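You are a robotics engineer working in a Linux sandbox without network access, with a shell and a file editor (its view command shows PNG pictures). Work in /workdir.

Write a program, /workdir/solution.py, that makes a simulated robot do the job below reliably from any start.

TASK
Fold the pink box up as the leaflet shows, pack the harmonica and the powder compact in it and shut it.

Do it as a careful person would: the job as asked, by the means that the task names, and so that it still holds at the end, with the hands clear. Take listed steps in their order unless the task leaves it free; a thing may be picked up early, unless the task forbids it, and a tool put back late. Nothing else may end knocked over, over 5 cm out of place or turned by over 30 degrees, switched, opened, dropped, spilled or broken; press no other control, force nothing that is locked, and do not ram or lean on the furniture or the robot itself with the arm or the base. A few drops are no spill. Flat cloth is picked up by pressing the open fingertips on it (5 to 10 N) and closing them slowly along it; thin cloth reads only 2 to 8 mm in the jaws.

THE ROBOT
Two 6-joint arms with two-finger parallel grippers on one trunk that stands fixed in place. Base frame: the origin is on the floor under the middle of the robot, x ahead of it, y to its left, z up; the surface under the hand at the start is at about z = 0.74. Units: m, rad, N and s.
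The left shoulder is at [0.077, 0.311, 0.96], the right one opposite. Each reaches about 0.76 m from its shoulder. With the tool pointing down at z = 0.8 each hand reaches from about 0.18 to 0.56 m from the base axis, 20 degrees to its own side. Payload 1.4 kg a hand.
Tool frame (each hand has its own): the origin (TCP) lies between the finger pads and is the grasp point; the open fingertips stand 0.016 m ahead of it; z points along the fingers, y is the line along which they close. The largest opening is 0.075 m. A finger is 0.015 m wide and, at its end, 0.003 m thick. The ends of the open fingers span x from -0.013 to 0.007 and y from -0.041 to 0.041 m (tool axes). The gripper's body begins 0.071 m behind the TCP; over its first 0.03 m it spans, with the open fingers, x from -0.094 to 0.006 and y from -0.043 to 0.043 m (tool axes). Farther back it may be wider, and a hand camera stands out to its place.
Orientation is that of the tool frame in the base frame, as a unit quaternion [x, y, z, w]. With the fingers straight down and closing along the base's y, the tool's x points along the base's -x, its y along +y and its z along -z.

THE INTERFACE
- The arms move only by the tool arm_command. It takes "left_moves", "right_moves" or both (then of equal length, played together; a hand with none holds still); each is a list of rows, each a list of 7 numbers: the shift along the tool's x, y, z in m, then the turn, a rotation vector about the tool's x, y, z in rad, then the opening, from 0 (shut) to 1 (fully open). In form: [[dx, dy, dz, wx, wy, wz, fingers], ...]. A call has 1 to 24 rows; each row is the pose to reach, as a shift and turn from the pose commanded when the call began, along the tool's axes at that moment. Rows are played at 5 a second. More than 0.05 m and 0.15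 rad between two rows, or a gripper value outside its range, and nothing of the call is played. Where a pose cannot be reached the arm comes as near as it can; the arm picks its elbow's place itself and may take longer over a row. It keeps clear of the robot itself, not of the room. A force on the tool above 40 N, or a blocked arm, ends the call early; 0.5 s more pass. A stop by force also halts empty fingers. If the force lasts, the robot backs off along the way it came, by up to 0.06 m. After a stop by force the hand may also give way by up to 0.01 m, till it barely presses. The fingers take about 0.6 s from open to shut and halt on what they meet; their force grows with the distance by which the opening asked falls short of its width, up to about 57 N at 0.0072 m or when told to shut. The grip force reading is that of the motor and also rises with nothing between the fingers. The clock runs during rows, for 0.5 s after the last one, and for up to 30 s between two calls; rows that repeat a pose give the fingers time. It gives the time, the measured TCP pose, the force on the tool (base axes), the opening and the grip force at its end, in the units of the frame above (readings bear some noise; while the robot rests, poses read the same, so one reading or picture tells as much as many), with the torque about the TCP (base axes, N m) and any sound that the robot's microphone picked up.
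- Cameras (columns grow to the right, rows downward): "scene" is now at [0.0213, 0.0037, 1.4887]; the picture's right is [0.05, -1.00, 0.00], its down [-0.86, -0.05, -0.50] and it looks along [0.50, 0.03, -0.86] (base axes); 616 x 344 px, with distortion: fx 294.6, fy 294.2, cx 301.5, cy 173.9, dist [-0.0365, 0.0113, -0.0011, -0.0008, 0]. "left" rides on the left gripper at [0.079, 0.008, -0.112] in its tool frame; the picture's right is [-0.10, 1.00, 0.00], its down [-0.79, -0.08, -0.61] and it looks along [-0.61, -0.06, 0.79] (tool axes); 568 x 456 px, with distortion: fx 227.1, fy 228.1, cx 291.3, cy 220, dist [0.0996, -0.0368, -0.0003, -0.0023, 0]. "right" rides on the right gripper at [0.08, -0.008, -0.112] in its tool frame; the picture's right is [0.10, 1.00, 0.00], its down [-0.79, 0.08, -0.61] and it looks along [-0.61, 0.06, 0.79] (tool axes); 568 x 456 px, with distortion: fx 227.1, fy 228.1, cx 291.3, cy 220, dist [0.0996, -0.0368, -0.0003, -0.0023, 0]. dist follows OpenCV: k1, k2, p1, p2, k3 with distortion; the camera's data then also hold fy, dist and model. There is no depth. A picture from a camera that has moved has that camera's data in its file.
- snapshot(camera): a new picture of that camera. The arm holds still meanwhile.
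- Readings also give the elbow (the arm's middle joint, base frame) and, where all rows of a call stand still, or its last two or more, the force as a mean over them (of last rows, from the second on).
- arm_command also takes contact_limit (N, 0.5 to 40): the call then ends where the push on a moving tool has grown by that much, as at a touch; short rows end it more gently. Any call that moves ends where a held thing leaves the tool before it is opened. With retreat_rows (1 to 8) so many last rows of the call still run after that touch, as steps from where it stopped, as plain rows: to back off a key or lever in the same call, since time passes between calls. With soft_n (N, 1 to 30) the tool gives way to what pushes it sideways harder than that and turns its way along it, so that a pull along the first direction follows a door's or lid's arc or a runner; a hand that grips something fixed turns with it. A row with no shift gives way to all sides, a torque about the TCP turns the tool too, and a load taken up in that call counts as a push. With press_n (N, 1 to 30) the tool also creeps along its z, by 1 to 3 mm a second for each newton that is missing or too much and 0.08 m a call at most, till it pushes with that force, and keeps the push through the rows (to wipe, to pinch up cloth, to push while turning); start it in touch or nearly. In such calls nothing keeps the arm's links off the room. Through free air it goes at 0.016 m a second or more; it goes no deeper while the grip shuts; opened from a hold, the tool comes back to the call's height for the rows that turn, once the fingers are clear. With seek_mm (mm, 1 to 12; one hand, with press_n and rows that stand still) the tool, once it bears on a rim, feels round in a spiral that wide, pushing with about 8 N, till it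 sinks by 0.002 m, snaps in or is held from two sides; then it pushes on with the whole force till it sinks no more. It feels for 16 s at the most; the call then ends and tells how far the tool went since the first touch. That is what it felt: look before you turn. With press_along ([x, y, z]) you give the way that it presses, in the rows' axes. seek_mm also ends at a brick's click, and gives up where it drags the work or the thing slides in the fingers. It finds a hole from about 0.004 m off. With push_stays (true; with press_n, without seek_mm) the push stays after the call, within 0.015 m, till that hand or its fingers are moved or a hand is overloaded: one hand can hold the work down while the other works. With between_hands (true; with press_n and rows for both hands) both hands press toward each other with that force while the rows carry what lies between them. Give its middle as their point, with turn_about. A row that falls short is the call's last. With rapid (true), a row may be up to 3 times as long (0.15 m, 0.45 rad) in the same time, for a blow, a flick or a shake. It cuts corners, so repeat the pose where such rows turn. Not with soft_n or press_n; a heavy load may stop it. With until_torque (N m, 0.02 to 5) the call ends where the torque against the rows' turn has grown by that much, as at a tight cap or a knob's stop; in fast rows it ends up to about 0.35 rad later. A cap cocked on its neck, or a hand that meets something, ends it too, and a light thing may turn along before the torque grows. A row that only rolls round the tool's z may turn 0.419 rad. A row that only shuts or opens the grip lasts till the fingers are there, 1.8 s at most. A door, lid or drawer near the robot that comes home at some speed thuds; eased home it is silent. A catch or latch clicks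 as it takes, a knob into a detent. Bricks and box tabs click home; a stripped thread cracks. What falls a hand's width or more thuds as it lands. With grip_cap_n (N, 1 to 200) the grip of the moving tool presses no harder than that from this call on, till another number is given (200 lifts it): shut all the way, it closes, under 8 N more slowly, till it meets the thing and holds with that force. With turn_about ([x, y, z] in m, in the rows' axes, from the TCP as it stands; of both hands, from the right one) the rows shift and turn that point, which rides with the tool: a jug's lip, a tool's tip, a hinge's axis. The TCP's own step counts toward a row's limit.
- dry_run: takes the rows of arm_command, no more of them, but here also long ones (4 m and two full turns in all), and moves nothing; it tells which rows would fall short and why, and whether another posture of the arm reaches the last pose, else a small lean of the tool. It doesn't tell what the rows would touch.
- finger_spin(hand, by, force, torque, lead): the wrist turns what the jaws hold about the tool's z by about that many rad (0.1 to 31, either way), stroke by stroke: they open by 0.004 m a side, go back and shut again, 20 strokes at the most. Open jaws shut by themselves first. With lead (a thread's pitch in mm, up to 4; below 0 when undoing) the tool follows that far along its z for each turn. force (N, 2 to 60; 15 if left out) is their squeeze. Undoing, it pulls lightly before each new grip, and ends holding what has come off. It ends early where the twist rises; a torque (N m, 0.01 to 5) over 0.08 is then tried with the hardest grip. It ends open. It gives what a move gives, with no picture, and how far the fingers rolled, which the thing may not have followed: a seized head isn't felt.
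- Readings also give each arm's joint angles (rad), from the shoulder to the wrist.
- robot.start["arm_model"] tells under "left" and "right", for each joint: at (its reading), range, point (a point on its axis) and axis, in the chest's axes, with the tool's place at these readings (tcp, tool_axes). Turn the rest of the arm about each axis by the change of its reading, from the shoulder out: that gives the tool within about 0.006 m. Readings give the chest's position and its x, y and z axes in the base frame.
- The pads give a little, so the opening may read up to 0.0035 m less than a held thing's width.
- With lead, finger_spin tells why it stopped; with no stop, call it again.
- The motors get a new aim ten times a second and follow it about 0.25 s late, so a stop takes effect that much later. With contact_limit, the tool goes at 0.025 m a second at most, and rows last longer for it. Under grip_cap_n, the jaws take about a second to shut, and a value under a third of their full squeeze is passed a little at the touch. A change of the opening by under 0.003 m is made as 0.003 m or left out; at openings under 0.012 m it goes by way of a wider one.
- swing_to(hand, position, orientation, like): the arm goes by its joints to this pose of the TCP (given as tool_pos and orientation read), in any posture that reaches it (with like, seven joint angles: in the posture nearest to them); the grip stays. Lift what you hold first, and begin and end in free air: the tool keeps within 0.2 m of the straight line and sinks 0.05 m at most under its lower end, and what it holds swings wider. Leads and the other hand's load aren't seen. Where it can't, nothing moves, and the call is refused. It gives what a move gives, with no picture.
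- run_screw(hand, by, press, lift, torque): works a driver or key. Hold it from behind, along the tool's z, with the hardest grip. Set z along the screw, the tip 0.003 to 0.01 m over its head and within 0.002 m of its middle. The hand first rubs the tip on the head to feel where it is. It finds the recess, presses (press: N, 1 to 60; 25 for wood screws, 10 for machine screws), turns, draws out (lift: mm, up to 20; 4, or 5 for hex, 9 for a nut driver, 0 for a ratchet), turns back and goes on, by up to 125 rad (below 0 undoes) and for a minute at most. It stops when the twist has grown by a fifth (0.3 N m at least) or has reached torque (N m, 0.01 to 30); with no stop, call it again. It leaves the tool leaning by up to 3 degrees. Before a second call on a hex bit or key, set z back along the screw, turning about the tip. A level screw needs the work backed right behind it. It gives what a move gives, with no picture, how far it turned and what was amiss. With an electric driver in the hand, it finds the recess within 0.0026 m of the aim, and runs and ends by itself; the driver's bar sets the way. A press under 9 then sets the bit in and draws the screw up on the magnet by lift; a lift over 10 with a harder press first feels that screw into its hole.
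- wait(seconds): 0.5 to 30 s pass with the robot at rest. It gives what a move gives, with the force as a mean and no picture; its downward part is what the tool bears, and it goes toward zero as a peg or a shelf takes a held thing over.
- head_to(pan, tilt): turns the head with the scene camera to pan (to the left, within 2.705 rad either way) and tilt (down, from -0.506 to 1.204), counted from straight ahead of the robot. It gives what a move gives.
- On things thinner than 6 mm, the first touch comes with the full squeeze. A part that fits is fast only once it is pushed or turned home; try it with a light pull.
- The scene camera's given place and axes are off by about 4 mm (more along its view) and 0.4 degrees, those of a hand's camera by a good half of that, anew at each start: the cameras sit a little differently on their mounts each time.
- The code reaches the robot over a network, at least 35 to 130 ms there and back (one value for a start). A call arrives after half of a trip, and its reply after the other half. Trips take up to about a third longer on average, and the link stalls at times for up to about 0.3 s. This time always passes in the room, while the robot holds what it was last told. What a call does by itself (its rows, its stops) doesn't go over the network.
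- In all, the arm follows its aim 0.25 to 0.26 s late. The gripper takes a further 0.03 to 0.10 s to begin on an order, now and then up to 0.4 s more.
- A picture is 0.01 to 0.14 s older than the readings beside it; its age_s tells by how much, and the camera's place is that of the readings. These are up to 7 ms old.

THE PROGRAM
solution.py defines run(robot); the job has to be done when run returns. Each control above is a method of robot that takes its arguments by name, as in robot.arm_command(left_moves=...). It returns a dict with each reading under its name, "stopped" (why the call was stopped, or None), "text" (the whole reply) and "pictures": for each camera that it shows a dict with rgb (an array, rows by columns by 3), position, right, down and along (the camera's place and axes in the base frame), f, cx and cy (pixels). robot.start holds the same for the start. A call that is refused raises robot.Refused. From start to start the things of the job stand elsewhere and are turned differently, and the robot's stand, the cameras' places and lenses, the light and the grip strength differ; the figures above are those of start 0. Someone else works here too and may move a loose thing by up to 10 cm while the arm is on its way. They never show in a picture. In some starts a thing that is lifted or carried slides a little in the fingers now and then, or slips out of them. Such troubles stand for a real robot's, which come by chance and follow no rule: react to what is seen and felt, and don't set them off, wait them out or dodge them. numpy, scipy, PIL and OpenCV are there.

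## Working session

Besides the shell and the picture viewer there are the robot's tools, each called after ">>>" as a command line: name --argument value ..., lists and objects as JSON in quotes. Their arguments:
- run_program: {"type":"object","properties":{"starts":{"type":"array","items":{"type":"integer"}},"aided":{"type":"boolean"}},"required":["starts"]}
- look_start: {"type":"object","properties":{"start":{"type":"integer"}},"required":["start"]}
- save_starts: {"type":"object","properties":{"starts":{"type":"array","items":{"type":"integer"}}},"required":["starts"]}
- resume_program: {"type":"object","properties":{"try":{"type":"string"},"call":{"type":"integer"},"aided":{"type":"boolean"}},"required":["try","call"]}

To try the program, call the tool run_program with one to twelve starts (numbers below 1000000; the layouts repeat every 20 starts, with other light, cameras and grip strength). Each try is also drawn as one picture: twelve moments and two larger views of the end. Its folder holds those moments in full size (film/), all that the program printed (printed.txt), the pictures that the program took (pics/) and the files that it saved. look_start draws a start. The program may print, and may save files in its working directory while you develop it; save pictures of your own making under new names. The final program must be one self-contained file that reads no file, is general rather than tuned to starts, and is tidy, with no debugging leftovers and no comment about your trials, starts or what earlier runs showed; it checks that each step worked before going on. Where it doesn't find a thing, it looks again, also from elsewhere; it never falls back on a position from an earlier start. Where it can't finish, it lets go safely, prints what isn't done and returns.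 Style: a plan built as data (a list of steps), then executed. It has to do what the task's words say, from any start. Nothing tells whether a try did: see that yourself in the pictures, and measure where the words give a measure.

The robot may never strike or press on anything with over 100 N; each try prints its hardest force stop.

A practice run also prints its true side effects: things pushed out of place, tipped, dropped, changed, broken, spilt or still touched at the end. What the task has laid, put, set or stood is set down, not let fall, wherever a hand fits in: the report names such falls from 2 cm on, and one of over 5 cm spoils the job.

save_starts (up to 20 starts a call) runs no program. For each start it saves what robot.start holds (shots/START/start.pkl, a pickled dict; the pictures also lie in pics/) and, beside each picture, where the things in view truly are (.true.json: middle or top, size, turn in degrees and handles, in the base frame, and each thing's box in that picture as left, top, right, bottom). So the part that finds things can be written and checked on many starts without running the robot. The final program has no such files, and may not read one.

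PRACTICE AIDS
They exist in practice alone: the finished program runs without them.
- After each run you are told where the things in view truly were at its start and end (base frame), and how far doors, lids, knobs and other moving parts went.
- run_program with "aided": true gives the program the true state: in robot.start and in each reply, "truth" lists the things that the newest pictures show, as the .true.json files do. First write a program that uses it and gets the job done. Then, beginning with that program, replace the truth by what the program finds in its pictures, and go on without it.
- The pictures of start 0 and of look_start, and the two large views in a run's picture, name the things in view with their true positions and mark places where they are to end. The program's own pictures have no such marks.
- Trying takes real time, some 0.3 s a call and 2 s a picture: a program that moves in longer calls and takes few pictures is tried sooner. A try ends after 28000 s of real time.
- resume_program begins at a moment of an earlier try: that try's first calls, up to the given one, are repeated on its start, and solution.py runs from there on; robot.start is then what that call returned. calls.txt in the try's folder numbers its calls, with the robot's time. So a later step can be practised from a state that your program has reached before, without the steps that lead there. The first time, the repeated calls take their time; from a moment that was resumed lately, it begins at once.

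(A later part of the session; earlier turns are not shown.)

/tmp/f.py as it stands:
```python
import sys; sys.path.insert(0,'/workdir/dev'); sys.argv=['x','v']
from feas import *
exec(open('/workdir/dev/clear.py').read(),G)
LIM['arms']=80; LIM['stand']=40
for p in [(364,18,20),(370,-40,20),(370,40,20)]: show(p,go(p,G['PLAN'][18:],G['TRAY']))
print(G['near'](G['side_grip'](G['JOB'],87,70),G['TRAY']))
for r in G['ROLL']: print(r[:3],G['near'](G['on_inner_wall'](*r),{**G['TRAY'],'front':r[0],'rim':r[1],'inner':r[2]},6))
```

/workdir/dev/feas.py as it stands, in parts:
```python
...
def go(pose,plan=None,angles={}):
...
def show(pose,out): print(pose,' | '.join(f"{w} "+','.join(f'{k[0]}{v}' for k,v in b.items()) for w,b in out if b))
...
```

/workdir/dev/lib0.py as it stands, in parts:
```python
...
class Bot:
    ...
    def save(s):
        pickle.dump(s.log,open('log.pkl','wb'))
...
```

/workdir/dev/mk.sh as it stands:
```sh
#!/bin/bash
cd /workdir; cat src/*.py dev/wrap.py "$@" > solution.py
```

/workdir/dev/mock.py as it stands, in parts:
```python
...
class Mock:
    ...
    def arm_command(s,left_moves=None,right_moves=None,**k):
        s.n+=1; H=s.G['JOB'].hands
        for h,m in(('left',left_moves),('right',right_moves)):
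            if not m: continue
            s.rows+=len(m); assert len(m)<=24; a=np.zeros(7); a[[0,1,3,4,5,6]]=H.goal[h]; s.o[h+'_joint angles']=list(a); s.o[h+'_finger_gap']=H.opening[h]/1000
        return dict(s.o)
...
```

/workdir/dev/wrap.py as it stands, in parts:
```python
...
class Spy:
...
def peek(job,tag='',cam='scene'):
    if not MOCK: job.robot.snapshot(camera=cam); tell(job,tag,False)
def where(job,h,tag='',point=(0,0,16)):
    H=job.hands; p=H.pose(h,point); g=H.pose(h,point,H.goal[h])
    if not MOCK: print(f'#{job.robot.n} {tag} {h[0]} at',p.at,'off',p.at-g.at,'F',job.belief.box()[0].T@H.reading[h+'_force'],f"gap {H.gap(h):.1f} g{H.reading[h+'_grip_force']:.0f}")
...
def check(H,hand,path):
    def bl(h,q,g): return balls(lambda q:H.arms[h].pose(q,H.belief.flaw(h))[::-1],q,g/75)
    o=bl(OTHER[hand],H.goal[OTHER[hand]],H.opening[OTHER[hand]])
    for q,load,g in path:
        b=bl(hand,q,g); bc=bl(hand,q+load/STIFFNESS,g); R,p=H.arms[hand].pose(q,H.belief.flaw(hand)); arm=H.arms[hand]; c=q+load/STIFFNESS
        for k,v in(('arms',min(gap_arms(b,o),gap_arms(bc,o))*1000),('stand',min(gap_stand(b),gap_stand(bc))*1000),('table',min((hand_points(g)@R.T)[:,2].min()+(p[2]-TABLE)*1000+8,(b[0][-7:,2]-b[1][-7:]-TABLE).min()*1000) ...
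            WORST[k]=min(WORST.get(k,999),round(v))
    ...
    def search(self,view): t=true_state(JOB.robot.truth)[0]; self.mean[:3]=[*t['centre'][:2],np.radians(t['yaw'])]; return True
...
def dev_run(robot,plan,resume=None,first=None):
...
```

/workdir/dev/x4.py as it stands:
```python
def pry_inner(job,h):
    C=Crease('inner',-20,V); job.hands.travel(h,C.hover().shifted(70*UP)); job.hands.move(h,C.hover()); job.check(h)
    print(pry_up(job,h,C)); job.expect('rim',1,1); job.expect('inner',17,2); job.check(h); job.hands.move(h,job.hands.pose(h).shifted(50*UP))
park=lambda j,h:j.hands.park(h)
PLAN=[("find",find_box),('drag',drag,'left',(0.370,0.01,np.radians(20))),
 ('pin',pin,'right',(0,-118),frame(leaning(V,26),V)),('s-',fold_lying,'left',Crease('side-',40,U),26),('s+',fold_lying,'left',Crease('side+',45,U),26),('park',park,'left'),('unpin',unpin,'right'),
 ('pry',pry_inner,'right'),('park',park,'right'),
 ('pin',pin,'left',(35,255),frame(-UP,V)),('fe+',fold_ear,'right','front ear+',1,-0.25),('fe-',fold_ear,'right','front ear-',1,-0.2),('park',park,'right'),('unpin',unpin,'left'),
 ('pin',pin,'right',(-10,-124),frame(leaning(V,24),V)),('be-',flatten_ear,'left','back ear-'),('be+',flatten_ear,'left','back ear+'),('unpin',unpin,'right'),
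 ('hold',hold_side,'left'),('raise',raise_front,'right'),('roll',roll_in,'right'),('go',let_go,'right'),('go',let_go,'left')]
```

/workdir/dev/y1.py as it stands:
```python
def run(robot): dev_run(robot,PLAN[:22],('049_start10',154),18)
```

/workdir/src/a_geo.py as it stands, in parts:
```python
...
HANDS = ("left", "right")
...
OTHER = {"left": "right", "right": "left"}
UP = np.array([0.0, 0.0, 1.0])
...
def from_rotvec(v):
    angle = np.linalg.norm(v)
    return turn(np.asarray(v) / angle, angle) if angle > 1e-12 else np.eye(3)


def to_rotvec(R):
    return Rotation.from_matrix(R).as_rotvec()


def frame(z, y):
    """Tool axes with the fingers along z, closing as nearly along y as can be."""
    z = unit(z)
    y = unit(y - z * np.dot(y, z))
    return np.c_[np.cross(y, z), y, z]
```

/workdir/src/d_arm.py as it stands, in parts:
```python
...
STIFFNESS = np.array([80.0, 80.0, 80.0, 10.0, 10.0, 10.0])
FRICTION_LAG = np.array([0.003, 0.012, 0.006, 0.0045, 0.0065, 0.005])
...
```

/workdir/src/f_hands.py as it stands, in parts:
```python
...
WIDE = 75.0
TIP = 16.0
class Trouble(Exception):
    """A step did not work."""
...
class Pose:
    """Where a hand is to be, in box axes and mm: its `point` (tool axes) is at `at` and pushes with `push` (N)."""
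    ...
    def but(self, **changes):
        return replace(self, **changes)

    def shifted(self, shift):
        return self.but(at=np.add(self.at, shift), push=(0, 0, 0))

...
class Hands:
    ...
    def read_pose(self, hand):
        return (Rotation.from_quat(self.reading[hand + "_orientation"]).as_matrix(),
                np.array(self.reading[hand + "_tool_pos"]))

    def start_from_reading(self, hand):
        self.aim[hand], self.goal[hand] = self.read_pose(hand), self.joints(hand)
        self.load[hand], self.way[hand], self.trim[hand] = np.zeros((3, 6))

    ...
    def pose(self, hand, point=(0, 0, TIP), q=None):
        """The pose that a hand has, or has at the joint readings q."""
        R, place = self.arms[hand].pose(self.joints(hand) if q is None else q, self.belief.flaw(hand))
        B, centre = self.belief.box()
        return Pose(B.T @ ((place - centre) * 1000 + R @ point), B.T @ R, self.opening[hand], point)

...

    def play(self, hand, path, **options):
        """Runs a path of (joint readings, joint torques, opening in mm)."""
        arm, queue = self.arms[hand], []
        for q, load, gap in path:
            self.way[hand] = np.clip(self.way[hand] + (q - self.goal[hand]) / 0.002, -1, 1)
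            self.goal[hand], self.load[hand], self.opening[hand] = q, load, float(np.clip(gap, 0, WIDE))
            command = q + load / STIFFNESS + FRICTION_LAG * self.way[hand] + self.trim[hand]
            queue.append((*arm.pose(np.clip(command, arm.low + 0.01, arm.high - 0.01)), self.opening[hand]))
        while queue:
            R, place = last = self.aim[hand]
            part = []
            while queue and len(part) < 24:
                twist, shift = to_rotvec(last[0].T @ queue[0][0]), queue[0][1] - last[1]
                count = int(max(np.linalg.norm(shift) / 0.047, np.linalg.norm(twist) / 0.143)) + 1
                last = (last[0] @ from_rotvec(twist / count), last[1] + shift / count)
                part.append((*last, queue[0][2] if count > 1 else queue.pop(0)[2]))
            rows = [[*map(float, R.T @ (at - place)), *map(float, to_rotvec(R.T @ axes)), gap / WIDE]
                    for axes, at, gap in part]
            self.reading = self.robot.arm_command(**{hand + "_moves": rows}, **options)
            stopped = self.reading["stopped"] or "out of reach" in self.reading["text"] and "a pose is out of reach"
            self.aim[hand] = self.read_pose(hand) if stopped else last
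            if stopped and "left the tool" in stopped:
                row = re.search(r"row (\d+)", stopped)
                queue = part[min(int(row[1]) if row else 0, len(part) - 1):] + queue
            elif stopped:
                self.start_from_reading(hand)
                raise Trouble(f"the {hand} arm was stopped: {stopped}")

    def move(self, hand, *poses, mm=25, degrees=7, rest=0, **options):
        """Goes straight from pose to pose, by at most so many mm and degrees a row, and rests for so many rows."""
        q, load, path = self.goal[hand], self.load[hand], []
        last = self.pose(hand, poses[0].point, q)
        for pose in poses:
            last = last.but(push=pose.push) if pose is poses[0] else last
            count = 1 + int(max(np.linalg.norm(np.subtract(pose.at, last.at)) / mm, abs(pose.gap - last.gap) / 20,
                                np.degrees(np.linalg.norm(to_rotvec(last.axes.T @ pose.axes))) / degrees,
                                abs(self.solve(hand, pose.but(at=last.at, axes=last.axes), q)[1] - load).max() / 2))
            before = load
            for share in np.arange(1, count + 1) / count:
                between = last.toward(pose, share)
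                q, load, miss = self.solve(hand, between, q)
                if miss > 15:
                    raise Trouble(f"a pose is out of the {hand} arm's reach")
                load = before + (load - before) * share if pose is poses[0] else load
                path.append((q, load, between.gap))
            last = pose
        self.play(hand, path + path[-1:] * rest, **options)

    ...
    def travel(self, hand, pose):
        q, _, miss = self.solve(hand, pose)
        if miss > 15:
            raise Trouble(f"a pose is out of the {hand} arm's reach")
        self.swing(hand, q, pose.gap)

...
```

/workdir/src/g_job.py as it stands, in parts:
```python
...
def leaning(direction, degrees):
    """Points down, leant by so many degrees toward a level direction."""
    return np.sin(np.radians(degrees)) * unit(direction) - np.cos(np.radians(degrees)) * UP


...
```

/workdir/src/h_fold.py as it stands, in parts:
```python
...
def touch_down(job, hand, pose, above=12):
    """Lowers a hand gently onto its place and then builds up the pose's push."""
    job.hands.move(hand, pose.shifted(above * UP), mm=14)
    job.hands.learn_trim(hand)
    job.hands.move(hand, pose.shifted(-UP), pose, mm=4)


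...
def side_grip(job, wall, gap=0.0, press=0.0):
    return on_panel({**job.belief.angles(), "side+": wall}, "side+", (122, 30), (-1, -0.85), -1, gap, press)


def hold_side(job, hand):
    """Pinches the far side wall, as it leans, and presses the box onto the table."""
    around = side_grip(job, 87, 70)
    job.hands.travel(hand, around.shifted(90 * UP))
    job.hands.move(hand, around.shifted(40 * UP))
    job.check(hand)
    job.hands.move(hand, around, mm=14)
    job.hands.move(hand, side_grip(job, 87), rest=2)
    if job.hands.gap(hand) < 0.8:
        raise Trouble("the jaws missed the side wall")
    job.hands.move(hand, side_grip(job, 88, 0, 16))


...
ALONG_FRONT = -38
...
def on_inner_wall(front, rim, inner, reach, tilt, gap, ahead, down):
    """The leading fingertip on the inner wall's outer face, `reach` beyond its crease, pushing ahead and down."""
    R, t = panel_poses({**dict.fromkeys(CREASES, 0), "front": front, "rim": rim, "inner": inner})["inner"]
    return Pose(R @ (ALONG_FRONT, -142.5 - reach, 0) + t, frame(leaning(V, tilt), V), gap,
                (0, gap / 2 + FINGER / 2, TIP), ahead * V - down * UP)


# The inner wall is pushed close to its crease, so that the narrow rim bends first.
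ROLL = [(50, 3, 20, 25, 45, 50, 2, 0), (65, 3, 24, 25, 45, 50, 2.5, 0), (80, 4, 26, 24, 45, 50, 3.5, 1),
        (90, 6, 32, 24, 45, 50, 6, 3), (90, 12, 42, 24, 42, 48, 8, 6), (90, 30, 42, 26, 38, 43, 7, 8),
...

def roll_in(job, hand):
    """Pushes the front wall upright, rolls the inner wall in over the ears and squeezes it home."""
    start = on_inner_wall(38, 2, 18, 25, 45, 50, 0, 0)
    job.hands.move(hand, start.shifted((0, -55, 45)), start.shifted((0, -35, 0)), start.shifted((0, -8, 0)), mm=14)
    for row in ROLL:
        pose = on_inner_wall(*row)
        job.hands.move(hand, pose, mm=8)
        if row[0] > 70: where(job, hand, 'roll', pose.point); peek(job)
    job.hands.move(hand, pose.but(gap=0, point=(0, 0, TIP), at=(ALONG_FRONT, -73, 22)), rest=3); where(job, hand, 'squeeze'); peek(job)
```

>>> resume_program --try "049_start10" --call 154 --aided true

```text
start 10: the program ran to its end; ended at 333 s after 49 calls; force stops 0; side effects: parcel box right side is still touched; picture: runs/057_start10/film.png
truly, at the start (base frame, m): pink box middle [0.351, 0.054, 0.741], turned 23.0 degrees; harmonica middle [0.589, 0.187, 0.749], turned -7.0 degrees; pink box inside top [0.35, 0.056, 0.743], turned 23.0 degrees; powder compact middle [0.608, -0.156, 0.748], turned -63.0 degrees; cedar ring middle [0.335, 0.505, 0.79], turned -81.0 degrees; folded orange t-shirt middle [0.336, 0.51, 0.771], turned -89.0 degrees; folded red t-shirt middle [0.335, 0.502, 0.75], turned -91.0 degrees; pink box left front ear middle [0.29, -0.084, 0.741], turned to -0.0 degrees (shut 90.0, open 0.0); pink box wall top middle [0.406, -0.074, 0.741], turned to -0.0 degrees (shut 90.0, open 0.0); pink box inner wall middle [0.419, -0.104, 0.741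], turned to -0.0 degrees (shut 90.0, open 0.0); pink box front wall middle [0.393, -0.044, 0.741], turned to -0.0 degrees (shut 90.0, open 0.0); pink box left side middle [0.249, 0.01, 0.741], turned to -0.0 degrees (shut 90.0, open 0.0); pink box right front ear middle [0.494, 0.004, 0.741], turned to -0.0 degrees (shut 90.0, open 0.0); pink box lid flap middle [0.232, 0.333, 0.741], turned to 0.0 degrees (shut 90.0, open 0.0); pink box left back ear middle [0.209, 0.105, 0.741], turned to 0.0 degrees (shut 90.0, open 0.0); blue shorts middle [0.571, 0.48, 0.775], its own corners (two of the hem, then the upper outer ends) [[0.522, 0.496, 0.745], [0.564, 0.38, 0.745], [0.605, 0.428, 0.745], [0.602, 0.473, 0.745]], the middle of its top edge [0.665, 0.509, 0.749], 26% lying open
truly, at the end (base frame, m): pink box middle [0.357, 0.023, 0.742], turned 18.0 degrees; harmonica middle [0.589, 0.187, 0.749], turned -7.0 degrees; pink box inside top [0.356, 0.025, 0.743], turned 18.0 degrees; powder compact middle [0.608, -0.156, 0.748], turned -63.0 degrees; pink box right side middle [0.435, 0.048, 0.772], turned to 87.8 degrees (shut 90.0, open 0.0); pink box right back ear middle [0.385, 0.108, 0.772], turned to 91.3 degrees (shut 90.0, open 0.0); pink box back wall middle [0.324, 0.124, 0.742], turned to 0.3 degrees (shut 90.0, open 0.0); pink box right front ear middle [0.43, -0.032, 0.773], turned to 85.6 degrees (shut 90.0, open 0.0); pink box left back ear middle [0.284, 0.077, 0.772], turned to 89.6 degrees (shut 90.0, open 0.0); pink box inner wall middle [0.383, -0.06, 0.808], turned to 67.9 degrees (shut 90.0, open 0.0); pink box front wall middle [0.386, -0.068, 0.766], turned to 51.4 degrees (shut 90.0, open 0.0); pink box left side middle [0.278, -0.002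, 0.771], turned to 88.0 degrees (shut 90.0, open 0.0); pink box wall top middle [0.391, -0.085, 0.792], turned to 35.0 degrees (shut 90.0, open 0.0); pink box right lid wing middle [0.387, 0.254, 0.742], turned to 1.4 degrees (shut 90.0, open 0.0); pink box left front ear middle [0.329, -0.064, 0.773], turned to 87.0 degrees (shut 90.0, open 0.0); pink box lid middle [0.293, 0.22, 0.742], turned to -0.0 degrees (shut 90.0, open 0.0)
truly, parts that move: pink box left front ear turns from 90 (shut) to 0 (open) degrees: -0 at the start, -0 to 90.6 on the way, 87 at the end; pink box wall top turns from 90 (shut) to 0 (open) degrees: -0 at the start, -0 to 64 on the way, 35 at the end; pink box inner wall turns from 90 (shut) to 0 (open) degrees: -0 at the start, -0 to 117.6 on the way, 67.9 at the end; pink box front wall turns from 90 (shut) to 0 (open) degrees: -0 at the start, -0 to 90.4 on the way, 51.4 at the end; pink box left side turns from 90 (shut) to 0 (open) degrees: -0 at the start, -0 to 88.5 on the way, 88 at the end; pink box right front ear turns from 90 (shut) to 0 (open) degrees: -0 at the start, -0 to 91.9 on the way, 85.6 at the end; pink box lid flap turns from 90 (shut) to 0 (open) degrees: 0 at the start, 0 to 0 on the way, 0 at the end; pink box left back ear turns from 90 (shut) to 0 (open) degrees: 0 at the start, 0 to 89.9 on the way, 89.6 at the end
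== 18 hold @154 t=275.6
#157 l(68, 158) box(363,19,20) err[ 0.8 -6.7  0. ] fe+=83/87
== 19 raise @160 t=284.2
#163 r(124, 269) box(359,17,20) err[-1.7  2.8 -0.4] fe+=83/87
#166 pinch r at [ -36.4 -169.4   43.9] off [ 1.6  1.7 -2.8] F [ 0.8 -1.3 -3. ] gap 2.0 g51
#167  box(359,17,20) inner=29 rim=7 front=12
#168 lift r at [-37.1 -89.8 103.7] off [ 0.9 -6.5 -6.5] F [-3.4 -3.6 -2.5] gap 2.0 g51
#169  box(358,18,20,tilt1) inner=19 rim=3 front=78 fe+=88
#171  box(358,18,20) inner=16 rim=1 fe+=83 front=36
== 20 roll @171 t=302.2
#175 roll r at [-39.2 -76.9  89. ] off [-1.2  3.7 -0.6] F [-0.9 -1.4 -1.1] gap 50.0 g0
#176  box(358,18,20) rim=4 inner=23 fe-=89 front=88 fe+=89
#177 roll r at [-39.2 -57.3  86.4] off [-1.2  4.9 -0.9] F [ 1.7 -5.3  0.8] gap 50.0 g0
#178  box(358,18,20) rim=15 inner=40 front=90
#179 roll r at [-40.3 -46.8  80.4] off [-2.3  9.7 -2.3] F [ 0.6 -3.2  2.2] gap 47.0 g0
#180  box(358,18,20) rim=26 inner=46
#181 roll r at [-40.2 -46.1  70.5] off [-2.2  2.6 -5.5] F [ 2.3 -4.4  2.7] gap 43.2 g1
#182  box(358,18,20) rim=38 inner=50
#183 roll r at [-39.4 -46.6  61.3] off [-1.4 -2.3 -5.4] F [ 4.1 -6.7  5.4] gap 37.5 g2
#184  box(358,18,20) rim=50 inner=56
#185 roll r at [-40.1 -44.8  50.5] off [-2.1 -2.5 -4.1] F [-2.8 -7.3  8.7] gap 35.0 g5
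#186  box(358,18,20) rim=59 inner=63 fe+=91
  #187 STOP in row 2 (right hand): the held thing left the tool; the commanded 
#188 roll r at [-40.6 -46.5  37.5] off [-2.6 -0.9 -5.1] F [-0.8 -6.   7.8] gap 30.7 g4
#189  box(358,19,19) rim=62 inner=80
  #190 STOP in row 2 (right hand): the held thing left the tool; the commanded 
#191 roll r at [-41.4 -50.   24.9] off [-3.4  1.3 -9.2] F [-4.7 -8.8  6.3] gap 24.5 g5
#192  box(358,21,18) inner=96
  #193 STOP in row 1 (right hand): the held thing left the tool; the commanded 
#194 roll r at [-42.4 -57.1  19.9] off [-4.4  1.6 -8.6] F [ 2.7 -4.   6.6] gap 16.3 g5
#195  box(357,23,18) inner=109
  #196 STOP in row 1 (right hand): the held thing left the tool; the commanded 
#197 roll r at [-41.8 -62.8  18.3] off [-3.8  4.  -6.9] F [-2.4 -5.4  8.2] gap 9.0 g8
#198  box(357,24,18) inner=118
#199 squeeze r at [-42.4 -68.6  17.6] off [-4.4  4.4 -4.4] F [-3.2 -6.7  7.9] gap 8.5 g51
#200  box(357,24,18)
== 21 go @200 t=326.9
== end @203 t=333.3
```

```bash
cd /workdir; python3 - <<'E'
s=open('src/h_fold.py').read()
a=s.index("ROLL = ["); b=s.index("def roll_in")
s=s[:a]+'''ROLL = [(50, 3, 20, 19, 45, 50, 1.5, 0), (65, 3, 24, 19, 45, 50, 2, 0), (80, 4, 26, 18, 45, 44, 2.5, 0.5),
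        (90, 8, 34, 16, 48, 36, 5, 4.5), (90, 22, 41, 15, 48, 30, 5, 8), (90, 48, 41, 15, 36, 25, 4, 10.5),
        (90, 72, 42, 15, 24, 22, 4, 12), (90, 90, 45, 17, 10, 21, 4, 12), (90, 90, 60, 24, 2, 21, 4, 10),
        (90, 90, 74, 32, 0, 17, 4, 8), (90, 88, 90, 36, 0, 9, 5, 7)]


'''+s[b:]
s=s.replace("on_inner_wall(38, 2, 18, 25,","on_inner_wall(38, 2, 18, 19,")
open('src/h_fold.py','w').write(s)
E
echo "def run(robot): dev_run(robot,PLAN[:23],('057_start10',171),20)" > dev/y1.py; dev/mk.sh dev/x4.py dev/y1.py; OMP_NUM_THREADS=1 python3 /tmp/f.py | tail -9
```

```text
(80, 4, 26) {'inner': -1}
(90, 8, 34) {'inner': 0}
(90, 22, 41) {'front': 4, 'inner': -1}
(90, 48, 41) {'front': 0, 'inner': -1, 'front ear-': 3}
(90, 72, 42) {'front': -1, 'rim': 5, 'inner': -1, 'front ear-': 3}
(90, 90, 45) {'front': 1, 'rim': 4, 'inner': -1, 'front ear-': 4}
(90, 90, 60) {'front': 1, 'rim': 3, 'inner': -1, 'front ear-': 4}
(90, 90, 74) {'front': 0, 'rim': 1, 'inner': -1, 'front ear-': 3}
(90, 88, 90) {'front': -1, 'rim': 1, 'inner': -1, 'front ear-': 3}
```

>>> resume_program --try "057_start10" --call 171 --aided true

```text
start 10: the program ran to its end; ended at 338 s after 32 calls; force stops 0; side effects: none; picture: runs/058_start10/film.png
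truly, at the start (base frame, m): pink box middle [0.351, 0.054, 0.741], turned 23.0 degrees; harmonica middle [0.589, 0.187, 0.749], turned -7.0 degrees; pink box inside top [0.35, 0.056, 0.743], turned 23.0 degrees; powder compact middle [0.608, -0.156, 0.748], turned -63.0 degrees; cedar ring middle [0.335, 0.505, 0.79], turned -81.0 degrees; folded orange t-shirt middle [0.336, 0.51, 0.771], turned -89.0 degrees; folded red t-shirt middle [0.335, 0.502, 0.75], turned -91.0 degrees; pink box left front ear middle [0.29, -0.084, 0.741], turned to -0.0 degrees (shut 90.0, open 0.0); pink box wall top middle [0.406, -0.074, 0.741], turned to -0.0 degrees (shut 90.0, open 0.0); pink box inner wall middle [0.419, -0.104, 0.741], turned to -0.0 degrees (shut 90.0, open 0.0); pink box front wall middle [0.393, -0.044, 0.741], turned to -0.0 degrees (shut 90.0, open 0.0); pink box left side middle [0.249, 0.01, 0.741], turned to -0.0 degrees (shut 90.0, open 0.0); pink box right front ear middle [0.494, 0.004, 0.741], turned to -0.0 degrees (shut 90.0, open 0.0); pink box lid flap middle [0.232, 0.333, 0.741], turned to 0.0 degrees (shut 90.0, open 0.0); pink box left back ear middle [0.209, 0.105, 0.741], turned to 0.0 degrees (shut 90.0, open 0.0); blue shorts middle [0.571, 0.48, 0.775], its own corners (two of the hem, then the upper outer ends) [[0.522, 0.496, 0.745], [0.564, 0.38, 0.745], [0.605, 0.428, 0.745], [0.602, 0.473, 0.745]], the middle of its top edge [0.665, 0.509, 0.749], 26% lying open
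truly, at the end (base frame, m): pink box middle [0.388, -0.011, 0.741], turned 15.0 degrees; harmonica middle [0.589, 0.187, 0.749], turned -7.0 degrees; pink box inside top [0.387, -0.009, 0.743], turned 15.0 degrees; powder compact middle [0.608, -0.156, 0.748], turned -63.0 degrees; cedar block middle [0.295, -0.435, 0.779], turned -73.0 degrees; cedar ring middle [0.335, 0.505, 0.79], turned -81.0 degrees; brush middle [0.37, -0.435, 0.784], turned -88.0 degrees; folded grey shorts middle [0.336, -0.432, 0.763], turned -89.0 degrees; folded orange t-shirt middle [0.336, 0.51, 0.771], turned -89.0 degrees; pink box lid flap middle [0.31, 0.283, 0.742], turned to 0.3 degrees (shut 90.0, open 0.0); folded black shorts middle [0.323, -0.442, 0.747], turned -91.0 degrees; folded red t-shirt middle [0.335, 0.502, 0.75], turned -91.0 degrees; pink box lid middle [0.335, 0.19, 0.742], turned to -0.0 degrees (shut 90.0, open 0.0); pink box right lid wing middle [0.43, 0.218, 0.742], turned to 0.6 degrees (shut 90.0, open 0.0); pink box left lid wing middle [0.238, 0.168, 0.742], turned to 0.2 degrees (shut 90.0, open 0.0); blue shorts middle [0.571, 0.48, 0.775], its own corners (two of the hem, then the upper outer ends) [[0.522, 0.496, 0.745], [0.564, 0.38, 0.745], [0.605, 0.428, 0.745], [0.602, 0.473, 0.745]], the middle of its top edge [0.665, 0.509, 0.749], 26% lying open
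truly, parts that move: pink box left front ear turns from 90 (shut) to 0 (open) degrees: -0 at the start, -0 to 90.3 on the way, 89.6 at the end; pink box wall top turns from 90 (shut) to 0 (open) degrees: -0 at the start, -0 to 73 on the way, 70.8 at the end; pink box inner wall turns from 90 (shut) to 0 (open) degrees: -0 at the start, -0 to 108.4 on the way, 108.1 at the end; pink box front wall turns from 90 (shut) to 0 (open) degrees: -0 at the start, -0 to 90.5 on the way, 89.8 at the end; pink box left side turns from 90 (shut) to 0 (open) degrees: -0 at the start, -0 to 88.6 on the way, 88.5 at the end; pink box right front ear turns from 90 (shut) to 0 (open) degrees: -0 at the start, -0 to 92.3 on the way, 89.6 at the end; pink box lid flap turns from 90 (shut) to 0 (open) degrees: 0 at the start, 0 to 0.3 on the way, 0.3 at the end; pink box left back ear turns from 90 (shut) to 0 (open) degrees: 0 at the start, 0 to 89.9 on the way, 89.5 at the end
== 20 roll @171 t=302.2
#175 roll r at [-38.6 -79.9  83.8] off [-0.6  2.8 -0.2] F [ 4.  -3.2 -2.5] gap 43.7 g0
#176  box(358,18,20) rim=4 fe-=89 inner=20 front=88 fe+=89
#177 roll r at [-38.9 -69.7  77.5] off [-0.9 -3.8 -2.8] F [ 0.7 -7.2  4.7] gap 35.5 g0
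#178  box(358,18,20) rim=14 inner=35 front=90
#179 roll r at [-38.6 -65.1  72. ] off [-0.6 -3.9 -3.2] F [-0.3 -6.2  9. ] gap 29.7 g1
#180  box(358,18,20) rim=35 inner=41
#181 roll r at [-39.4 -60.5  60.6] off [-1.4 -4.2 -6.3] F [ 3.5 -4.   7. ] gap 25.0 g4
#182  box(358,18,20) rim=67 inner=44 fe+=92
  #183 STOP in row 2 (right hand): the held thing left the tool; the commanded 
#184 roll r at [-39.3 -60.3  51.2] off [-1.3 -4.8 -6.8] F [ 1.1 -3.5  7.6] gap 20.8 g4
#185  box(358,18,19) rim=70 inner=73
#186 roll r at [-39.7 -58.2  38. ] off [ -1.7  -1.8 -11.6] F [-2.6 -4.9  6.8] gap 20.8 g4
#187  box(358,18,19) rim=72 inner=84
#188 roll r at [-40.4 -57.9  28.8] off [ -2.4  -1.7 -11.7] F [-1.5 -4.6  5.8] gap 20.8 g4
#189  box(358,19,19) inner=90
  #190 STOP in row 2 (right hand): the held thing left the tool; the commanded 
#191 roll r at [-40.2 -60.8  21.5] off [-2.2 -1.6 -8.7] F [-6.  -6.9  7. ] gap 16.5 g5
#192  box(358,20,19) inner=99
  #193 STOP in row 1 (right hand): the held thing left the tool; the commanded 
#194 roll r at [-40.2 -66.3  19.1] off [-2.2  0.4 -5.7] F [ 2.7 -3.6  6. ] gap 9.2 g8
#195  box(358,22,18) inner=108 fe+=90
#196 squeeze r at [-40.2 -72.3  18.4] off [-2.2  0.7 -3.6] F [ 2.3 -4.4  7.1] gap 8.5 g51
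#197  box(358,22,18)
== 21 go @197 t=324.8
== 22 go @200 t=331.0
== end @203 t=338.3
```

```bash
cd /workdir; ls runs/058_start10/film; tail -8 runs/058_start10/calls.txt; python3 - <<'E'
import pickle,glob
from PIL import Image
S=pickle.load(open('runs/058_start10/state_197.pkl','rb')); print(S['H']['reading']['text'][:900]); print([k for k in S['H']['reading']])
fs=sorted(glob.glob('runs/058_start10/film/*'))[-4:]
W=Image.new('RGB',(960,660))
for i,f in enumerate(fs): W.paste(Image.open(f).crop((170,90,410,255+0)).resize((480,330)),(480*(i%2),330*(i//2)))
W.save('v/a.png')
E
```

```text
00_274s.png
01_289s.png
02_302s.png
03_311s.png
04_312s.png
05_313s.png
06_315s.png
07_317s.png
08_318s.png
09_323s.png
10_325s.png
11_338s.png
196 324.8 s arm_command
197 324.9 s snapshot
198 327.0 s arm_command
199 328.4 s arm_command
200 331.0 s arm_command
201 333.8 s arm_command
202 335.2 s arm_command
203 338.3 s arm_command
clock: 324.8
left_tool_pos: [0.4257, 0.0864, 0.7884]
left_orientation: [0.543, 0.769, -0.226, 0.252]
left_force: [-0.8, 0.9, 0.7]
left_mean force: [-0.38, 0.8, 0.35]
left_wrist_torque: [-0.14, -0.15, -0.08]
left_finger_gap: 0.002
left_grip_force: 50.8
left_joint angles: [0.38, 0.578, 0.0, 1.972, 0.154, 1.019, -0.723]
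left_elbow: [0.2121, 0.2391, 1.1811]
right_tool_pos: [0.3412, -0.0511, 0.774]
right_orientation: [-0.128, 0.992, -0.002, 0.009]
right_force: [3.7, -3.4, 7.1]
right_mean force: [2.72, -3.2, 8.28]
right_wrist_torque: [-0.04, -0.14, -0.25]
right_finger_gap: 0.0085
right_grip_force: 51.1
right_joint angles: [0.681, 0.754, 0.0, 1.634, 0.742, 1.583, 0.424]
right_elbow: [0.2159, -0.1739, 1.1532]
right joints allow a turn about the tool's z of: [1.571, -0.349]
chest position: [-0.0001, -0.0, 0.9598]
chest axes: [[1.0, 0.0, 0.0001], [0.0, 1.0, 0.0001], [-0.0001, -0.0001, 1.0]]
head p
['stopped', 'text', 'clock', 'left_tool_pos', 'left_orientation', 'left_force', 'left_mean force', 'left_wrist_torque', 'left_finger_gap', 'left_grip_force', 'left_joint angles', 'left_elbow', 'right_tool_pos', 'right_orientation', 'right_force', 'right_mean force', 'right_wrist_torque', 'right_finger_gap', 'right_grip_force', 'right_joint angles', 'right_elbow', "right joints allow a turn about the tool's z of", 'chest position', 'chest axes', 'head pan, tilt', 'truth', 'pictures']
```

View /workdir/v/a.png

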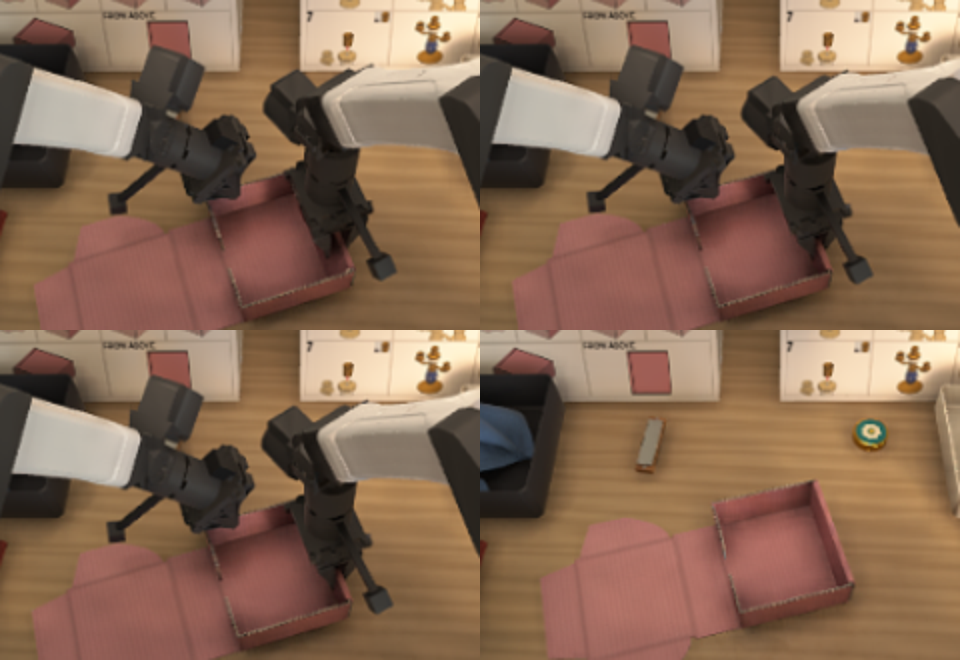

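```bash
cd /workdir; python3 - <<'E'
s=open('src/f_hands.py').read()
a=s.index("    def play("); b=s.index("    def move(")
s=s[:a]+'''    def command(self, hand):
        """The pose to command so that a hand reaches its goal and pushes with its load."""
        arm = self.arms[hand]
        q = self.goal[hand] + self.load[hand] / STIFFNESS + FRICTION_LAG * self.way[hand] + self.trim[hand]
        return (*arm.pose(np.clip(q, arm.low + 0.01, arm.high - 0.01)), self.opening[hand])

    def play(self, hand, path, **options):
        """Runs a path of (joint readings, joint torques, opening in mm)."""
        queue = []
        for q, load, gap in path:
            self.way[hand] = np.clip(self.way[hand] + (q - self.goal[hand]) / 0.002, -1, 1)
            self.goal[hand], self.load[hand], self.opening[hand] = q, load, float(np.clip(gap, 0, WIDE))
            queue.append(self.command(hand))
        self.send(hand, queue, **options)

    def send(self, hand, queue, **options):
        """Commands a queue of (axes, place, opening). Any stop makes both arms forget what they were told."""
        while queue:
            R, place = last = self.aim[hand]
            part = []
            while queue and len(part) < 24:
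                twist, shift = to_rotvec(last[0].T @ queue[0][0]), queue[0][1] - last[1]
                count = int(max(np.linalg.norm(shift) / 0.047, np.linalg.norm(twist) / 0.143)) + 1
                last = (last[0] @ from_rotvec(twist / count), last[1] + shift / count)
                part.append((*last, queue[0][2] if count > 1 else queue.pop(0)[2]))
            rows = [[*map(float, R.T @ (at - place)), *map(float, to_rotvec(R.T @ axes)), gap / WIDE]
                    for axes, at, gap in part]
            self.reading = self.robot.arm_command(**{hand + "_moves": rows}, **options)
            stopped = self.reading["stopped"] or "out of reach" in self.reading["text"] and "a pose is out of reach"
            self.aim[hand] = last
            if stopped and "left the tool" in stopped:
                self.aim = {each: self.read_pose(each) for each in HANDS}
                if self.load[OTHER[hand]].any():
                    self.send(OTHER[hand], [self.command(OTHER[hand])])
                row = re.search(r"row (\\d+)", stopped)
                queue = part[min(int(row[1]) if row else 0, len(part) - 1):] + queue
            elif stopped:
                for each in HANDS if self.reading["stopped"] else (hand,):
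                    self.start_from_reading(each)
                raise Trouble(f"the {hand} arm was stopped: {stopped}")

'''+s[b:]
open('src/f_hands.py','w').write(s)
s=open('src/h_fold.py').read()
s=s.replace("side_grip(job, 88, 0, 16))","side_grip(job, 90.5, 0, 16))")
open('src/h_fold.py','w').write(s)
E
cat > dev/y1.py <<'E'
def stand(job,h): job.hands.move(h,side_grip(job,90.5,0,16),rest=1); peek(job)
def seat(job,h):
    job.check('scene')
    p=Pose((-10,-73,63),frame(leaning(V,10),U),0,push=-10*UP)
    job.hands.travel(h,p.shifted(70*UP)); job.check(h); touch_down(job,h,p); where(job,h,'t'); peek(job)
    for f in (18,26): job.hands.move(h,p.but(push=-f*UP),rest=3); where(job,h,'t'); peek(job); print(job.hands.reading['text'][-200:].split('\n')[-1])
    job.hands.move(h,p.shifted((0,0,0)),p.shifted(80*UP)); job.hands.park(h); peek(job)
PLAN.insert(20,('stand',stand,'left')); PLAN+=[('seat',seat,'right')]
def run(robot): dev_run(robot,PLAN,('057_start10',171),20)
E
sed -i "s/if row\[0\] > 70: where/if row[1] > 60: where/" src/h_fold.py; dev/mk.sh dev/x4.py dev/y1.py; cat > /tmp/f.py <<'E'
import sys; sys.path.insert(0,'/workdir/dev'); sys.argv=['x','v']
from feas import *
exec(open('/workdir/dev/clear.py').read(),G)
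for p in [(358,22,18)]: show(p,go(p,G['PLAN'][18:],G['TRAY']))
E
OMP_NUM_THREADS=1 python3 /tmp/f.py
```

```text
(358, 22, 18) 
```

>>> resume_program --try "057_start10" --call 171 --aided true

```text
start 10: the program ran to its end; ended at 357 s after 42 calls; force stops 0; side effects: none; picture: runs/059_start10/film.png
truly, at the start (base frame, m): pink box middle [0.351, 0.054, 0.741], turned 23.0 degrees; harmonica middle [0.589, 0.187, 0.749], turned -7.0 degrees; pink box inside top [0.35, 0.056, 0.743], turned 23.0 degrees; powder compact middle [0.608, -0.156, 0.748], turned -63.0 degrees; cedar ring middle [0.335, 0.505, 0.79], turned -81.0 degrees; folded orange t-shirt middle [0.336, 0.51, 0.771], turned -89.0 degrees; folded red t-shirt middle [0.335, 0.502, 0.75], turned -91.0 degrees; pink box left front ear middle [0.29, -0.084, 0.741], turned to -0.0 degrees (shut 90.0, open 0.0); pink box wall top middle [0.406, -0.074, 0.741], turned to -0.0 degrees (shut 90.0, open 0.0); pink box inner wall middle [0.419, -0.104, 0.741], turned to -0.0 degrees (shut 90.0, open 0.0); pink box front wall middle [0.393, -0.044, 0.741], turned to -0.0 degrees (shut 90.0, open 0.0); pink box left side middle [0.249, 0.01, 0.741], turned to -0.0 degrees (shut 90.0, open 0.0); pink box right front ear middle [0.494, 0.004, 0.741], turned to -0.0 degrees (shut 90.0, open 0.0); pink box lid flap middle [0.232, 0.333, 0.741], turned to 0.0 degrees (shut 90.0, open 0.0); pink box left back ear middle [0.209, 0.105, 0.741], turned to 0.0 degrees (shut 90.0, open 0.0); blue shorts middle [0.571, 0.48, 0.775], its own corners (two of the hem, then the upper outer ends) [[0.522, 0.496, 0.745], [0.564, 0.38, 0.745], [0.605, 0.428, 0.745], [0.602, 0.473, 0.745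]], the middle of its top edge [0.665, 0.509, 0.749], 26% lying open
truly, at the end (base frame, m): pink box middle [0.354, 0.022, 0.741], turned 18.0 degrees; harmonica middle [0.589, 0.187, 0.749], turned -7.0 degrees; pink box inside top [0.353, 0.024, 0.743], turned 18.0 degrees; powder compact middle [0.608, -0.156, 0.748], turned -63.0 degrees; cedar block middle [0.295, -0.435, 0.779], turned -73.0 degrees; brush middle [0.37, -0.435, 0.784], turned -88.0 degrees; folded grey shorts middle [0.336, -0.432, 0.763], turned -89.0 degrees; cedar ring middle [0.335, 0.505, 0.79], turned -81.0 degrees; folded black shorts middle [0.323, -0.442, 0.747], turned -91.0 degrees; pink box lid flap middle [0.259, 0.311, 0.742], turned to 0.2 degrees (shut 90.0, open 0.0); folded orange t-shirt middle [0.336, 0.51, 0.771], turned -89.0 degrees; folded red t-shirt middle [0.335, 0.502, 0.75], turned -91.0 degrees; pink box right lid wing middle [0.382, 0.254, 0.742], turned to 0.3 degrees (shut 90.0, open 0.0); pink box lid middle [0.289, 0.219, 0.741], turned to -0.0 degrees (shut 90.0, open 0.0); pink box left lid wing middle [0.193, 0.192, 0.742], turned to 0.2 degrees (shut 90.0, open 0.0); pink box wall top middle [0.389, -0.086, 0.79], turned to 54.4 degrees (shut 90.0, open 0.0)
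truly, parts that move: pink box left front ear turns from 90 (shut) to 0 (open) degrees: -0 at the start, -0 to 90.6 on the way, 87 at the end; pink box wall top turns from 90 (shut) to 0 (open) degrees: -0 at the start, -0 to 98.2 on the way, 54.4 at the end; pink box inner wall turns from 90 (shut) to 0 (open) degrees: -0 at the start, -0 to 67.9 on the way, 36.2 at the end; pink box front wall turns from 90 (shut) to 0 (open) degrees: -0 at the start, -0 to 90.5 on the way, 50.1 at the end; pink box left side turns from 90 (shut) to 0 (open) degrees: -0 at the start, -0 to 90.5 on the way, 88.7 at the end; pink box right front ear turns from 90 (shut) to 0 (open) degrees: -0 at the start, -0 to 90.1 on the way, 85.5 at the end; pink box lid flap turns from 90 (shut) to 0 (open) degrees: 0 at the start, 0 to 0.2 on the way, 0.2 at the end; pink box left back ear turns from 90 (shut) to 0 (open) degrees: 0 at the start, 0 to 89.8 on the way, 89.8 at the end
== 20 stand @171 t=302.2
#173  box(357,19,19,tilt1) s+=91 fe+=87
== 21 roll @173 t=303.3
  #181 STOP in row 2 (right hand): the held thing left the tool; the commanded 
#183 roll r at [-39.5 -55.8  54. ] off [-1.5 -0.3 -4. ] F [-2.2 -1.4  8.1] gap 21.3 g2
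#184  box(355,22,18) rim=90 fe-=91 front=90 inner=37 fe+=90
#185 roll r at [-40.5 -53.9  41.4] off [-2.5  2.5 -8.1] F [-2.7 -3.3  9.4] gap 21.5 g3
#186  box(355,22,18) rim=98 inner=50 s-=90
#187 roll r at [-39.8 -53.1  30.6] off [-1.8  3.1 -9.8] F [-3.9 -3.9  5.8] gap 21.5 g3
#188  box(355,22,18) inner=60
#189 roll r at [-40.5 -55.2  29.1] off [-2.5  4.  -1.1] F [-3.  -6.8 12.2] gap 20.5 g23
#190  box(355,22,18) inner=62
#191 roll r at [-40.  -59.   29.1] off [-2.   7.8  4.3] F [ 3.2 -4.1 13.1] gap 19.5 g47
#192  box(355,22,18) inner=67 rim=94
#193 squeeze r at [-39.8 -65.7  29. ] off [-1.8  7.3  7. ] F [ 2.1 -4.  13.5] gap 19.5 g45
#194  box(355,22,18)
== 22 go @194 t=323.6
== 23 go @197 t=330.1
== 24 seat @200 t=337.1
#201 s(226, 439) box(355,22,18) err[ 0.3 -5.2  0.1]
#203 r(42, 155) REJECTED box(355,22,18) err[ 0.3 -5.2  0.1] inner=36/19 rim=54/1 fe-=87/86 front=51/-0 fe+=86/87 s+=88/90
#205 t r at [ -9.2 -72.1  61.8] off [ 0.8  0.9 -1.2] F [ 3.4  1.  11. ] gap 0.0 g36
#206  box(355,22,18) inner=47 rim=71 front=49 fe+=89 s+=90
#207 t r at [-11.1 -72.6  60.6] off [-1.1  0.4 -2.4] F [ 0.  -0.5 16.7] gap 0.0 g36
#208  box(355,22,18)
head pan, tilt: [0.0, 1.1]
#209 t r at [-14.2 -73.9  57.8] off [-4.2 -0.9 -5.2] F [-1.1  0.2 23.5] gap 0.0 g36
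#210  box(355,22,18)
head pan, tilt: [0.0, 1.1]
#213  box(354,22,18) rim=54
== end @213 t=356.6
```

```bash
cd /workdir; python3 - <<'E'
s=open('src/h_fold.py').read()
a=s.index("ROLL = ["); b=s.index("def roll_in")
s=s[:a]+'''ROLL = [(50, 3, 20, 19, 45, 50, 1.5, 0), (65, 3, 24, 19, 45, 50, 2, 0), (80, 4, 26, 18, 45, 44, 2.5, 0.5),
        (90, 8, 34, 16, 48, 36, 5, 4.5), (90, 22, 41, 15, 48, 30, 5, 8), (90, 48, 41, 15, 36, 25, 4, 10),
        (90, 72, 42, 16, 24, 23, 4, 10), (90, 90, 45, 20, 10, 23, 4, 8), (90, 90, 56, 32, 2, 26, 3, 5),
        (90, 90, 62, 45, 0, 30, 3, 4), (90, 90, 65, 56, 0, 32, 3, 3)]


'''+s[b:]
a=s.index("    job.hands.move(hand, pose.but(gap=0, point=(0, 0, TIP), at=(ALONG_FRONT")
s=s[:a]+'''    home = Pose((ALONG_FRONT, -73, 9), pose.axes, 0)
    job.hands.move(hand, pose.but(push=(0, 0, 0)), home.but(gap=8), home, mm=4, rest=3); where(job, hand, 'squeeze'); peek(job)
'''
open('src/h_fold.py','w').write(s)
E
cat > dev/y1.py <<'E'
def stand(job,h): job.hands.move(h,side_grip(job,90.5,0,16),rest=1); peek(job)
PLAN.insert(20,('stand',stand,'left')); PLAN+=[('peek',peek)]
def run(robot): dev_run(robot,PLAN,('057_start10',171),20)
E
dev/mk.sh dev/x4.py dev/y1.py; OMP_NUM_THREADS=1 python3 /tmp/f.py
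```

```text
(358, 22, 18) roll a19
```

>>> resume_program --try "057_start10" --call 171 --aided true

```text
start 10: the program ran to its end; ended at 340 s after 30 calls; force stops 0; side effects: none; picture: runs/060_start10/film.png
truly, at the start (base frame, m): pink box middle [0.351, 0.054, 0.741], turned 23.0 degrees; harmonica middle [0.589, 0.187, 0.749], turned -7.0 degrees; pink box inside top [0.35, 0.056, 0.743], turned 23.0 degrees; powder compact middle [0.608, -0.156, 0.748], turned -63.0 degrees; cedar ring middle [0.335, 0.505, 0.79], turned -81.0 degrees; folded orange t-shirt middle [0.336, 0.51, 0.771], turned -89.0 degrees; folded red t-shirt middle [0.335, 0.502, 0.75], turned -91.0 degrees; pink box left front ear middle [0.29, -0.084, 0.741], turned to -0.0 degrees (shut 90.0, open 0.0); pink box wall top middle [0.406, -0.074, 0.741], turned to -0.0 degrees (shut 90.0, open 0.0); pink box inner wall middle [0.419, -0.104, 0.741], turned to -0.0 degrees (shut 90.0, open 0.0); pink box front wall middle [0.393, -0.044, 0.741], turned to -0.0 degrees (shut 90.0, open 0.0); pink box left side middle [0.249, 0.01, 0.741], turned to -0.0 degrees (shut 90.0, open 0.0); pink box right front ear middle [0.494, 0.004, 0.741], turned to -0.0 degrees (shut 90.0, open 0.0); pink box lid flap middle [0.232, 0.333, 0.741], turned to 0.0 degrees (shut 90.0, open 0.0); pink box left back ear middle [0.209, 0.105, 0.741], turned to 0.0 degrees (shut 90.0, open 0.0); blue shorts middle [0.571, 0.48, 0.775], its own corners (two of the hem, then the upper outer ends) [[0.522, 0.496, 0.745], [0.564, 0.38, 0.745], [0.605, 0.428, 0.745], [0.602, 0.473, 0.745]], the middle of its top edge [0.665, 0.509, 0.749], 26% lying open
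truly, at the end (base frame, m): pink box middle [0.355, 0.023, 0.741], turned 18.0 degrees; harmonica middle [0.589, 0.187, 0.749], turned -7.0 degrees; pink box inside top [0.354, 0.024, 0.743], turned 18.0 degrees; powder compact middle [0.608, -0.156, 0.748], turned -63.0 degrees; cedar block middle [0.295, -0.435, 0.779], turned -73.0 degrees; brush middle [0.37, -0.435, 0.784], turned -88.0 degrees; folded grey shorts middle [0.336, -0.432, 0.763], turned -89.0 degrees; cedar ring middle [0.335, 0.505, 0.79], turned -81.0 degrees; folded black shorts middle [0.323, -0.442, 0.747], turned -91.0 degrees; pink box lid flap middle [0.259, 0.311, 0.742], turned to 0.2 degrees (shut 90.0, open 0.0); folded orange t-shirt middle [0.336, 0.51, 0.771], turned -89.0 degrees; folded red t-shirt middle [0.335, 0.502, 0.75], turned -91.0 degrees; pink box right lid wing middle [0.383, 0.254, 0.742], turned to 0.2 degrees (shut 90.0, open 0.0); pink box lid middle [0.289, 0.219, 0.742], turned to -0.1 degrees (shut 90.0, open 0.0); pink box left lid wing middle [0.194, 0.191, 0.742], turned to 0.2 degrees (shut 90.0, open 0.0); green t-shirt middle [0.57, -0.401, 0.776], its own corners (two of the hem, then the upper outer ends) [[0.491, -0.405, 0.745], [0.563, -0.397, 0.745], [0.619, -0.499, 0.745], [0.515, -0.324, 0.745]], the middle of its top edge [0.654, -0.424, 0.749], 21% lying open
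truly, parts that move: pink box left front ear turns from 90 (shut) to 0 (open) degrees: -0 at the start, -0 to 91.1 on the way, 89.6 at the end; pink box wall top turns from 90 (shut) to 0 (open) degrees: -0 at the start, -0 to 98.2 on the way, 80 at the end; pink box inner wall turns from 90 (shut) to 0 (open) degrees: -0 at the start, -0 to 102.5 on the way, 99.2 at the end; pink box front wall turns from 90 (shut) to 0 (open) degrees: -0 at the start, -0 to 90.5 on the way, 89.6 at the end; pink box left side turns from 90 (shut) to 0 (open) degrees: -0 at the start, -0 to 90.2 on the way, 89.6 at the end; pink box right front ear turns from 90 (shut) to 0 (open) degrees: -0 at the start, -0 to 90.1 on the way, 89.6 at the end; pink box lid flap turns from 90 (shut) to 0 (open) degrees: 0 at the start, 0 to 0.2 on the way, 0.2 at the end; pink box left back ear turns from 90 (shut) to 0 (open) degrees: 0 at the start, 0 to 89.8 on the way, 89.7 at the end
== 20 stand @171 t=302.2
#173  box(357,19,19,tilt1) s+=91 fe+=87
== 21 roll @173 t=303.3
  #181 STOP in row 2 (right hand): the held thing left the tool; the commanded 
#183 roll r at [-40.8 -54.7  52.9] off [-2.8 -0.1 -4.6] F [-2.9 -3.4  5.6] gap 21.3 g3
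#184  box(355,22,18) fe-=91 rim=95 front=90 inner=37 fe+=90 s-=90
#185 roll r at [-39.9 -52.   47. ] off [-1.9  2.3 -0.4] F [ 0.9 -3.3  8.9] gap 21.5 g4
#186  box(355,22,18) rim=98 inner=43
#187 roll r at [-39.9 -48.5  37.4] off [-1.9  1.8  2.6] F [-1.5 -4.2  6.9] gap 25.0 g2
#188  box(355,22,18) inner=48
#189 roll r at [-38.5 -44.9  22.8] off [-0.5  2.1  1.3] F [-4.3 -4.3  6.5] gap 28.5 g3
#190  box(355,22,18) inner=55
#191 roll r at [-37.9 -42.2  14.2] off [0.1 2.3 3.8] F [-0.5 -3.4  7.6] gap 32.3 g3
#192  box(355,22,18)
#193 squeeze r at [-37.3 -72.9  14.2] off [0.7 0.1 5.2] F [3.1 1.3 1.8] gap 8.5 g52
#194  box(354,23,18) inner=102 rim=78
== 22 go @194 t=326.1
== 23 go @197 t=332.4
== 24 peek @200 t=339.5
#201  box(355,23,18)
== end @201 t=339.5
```

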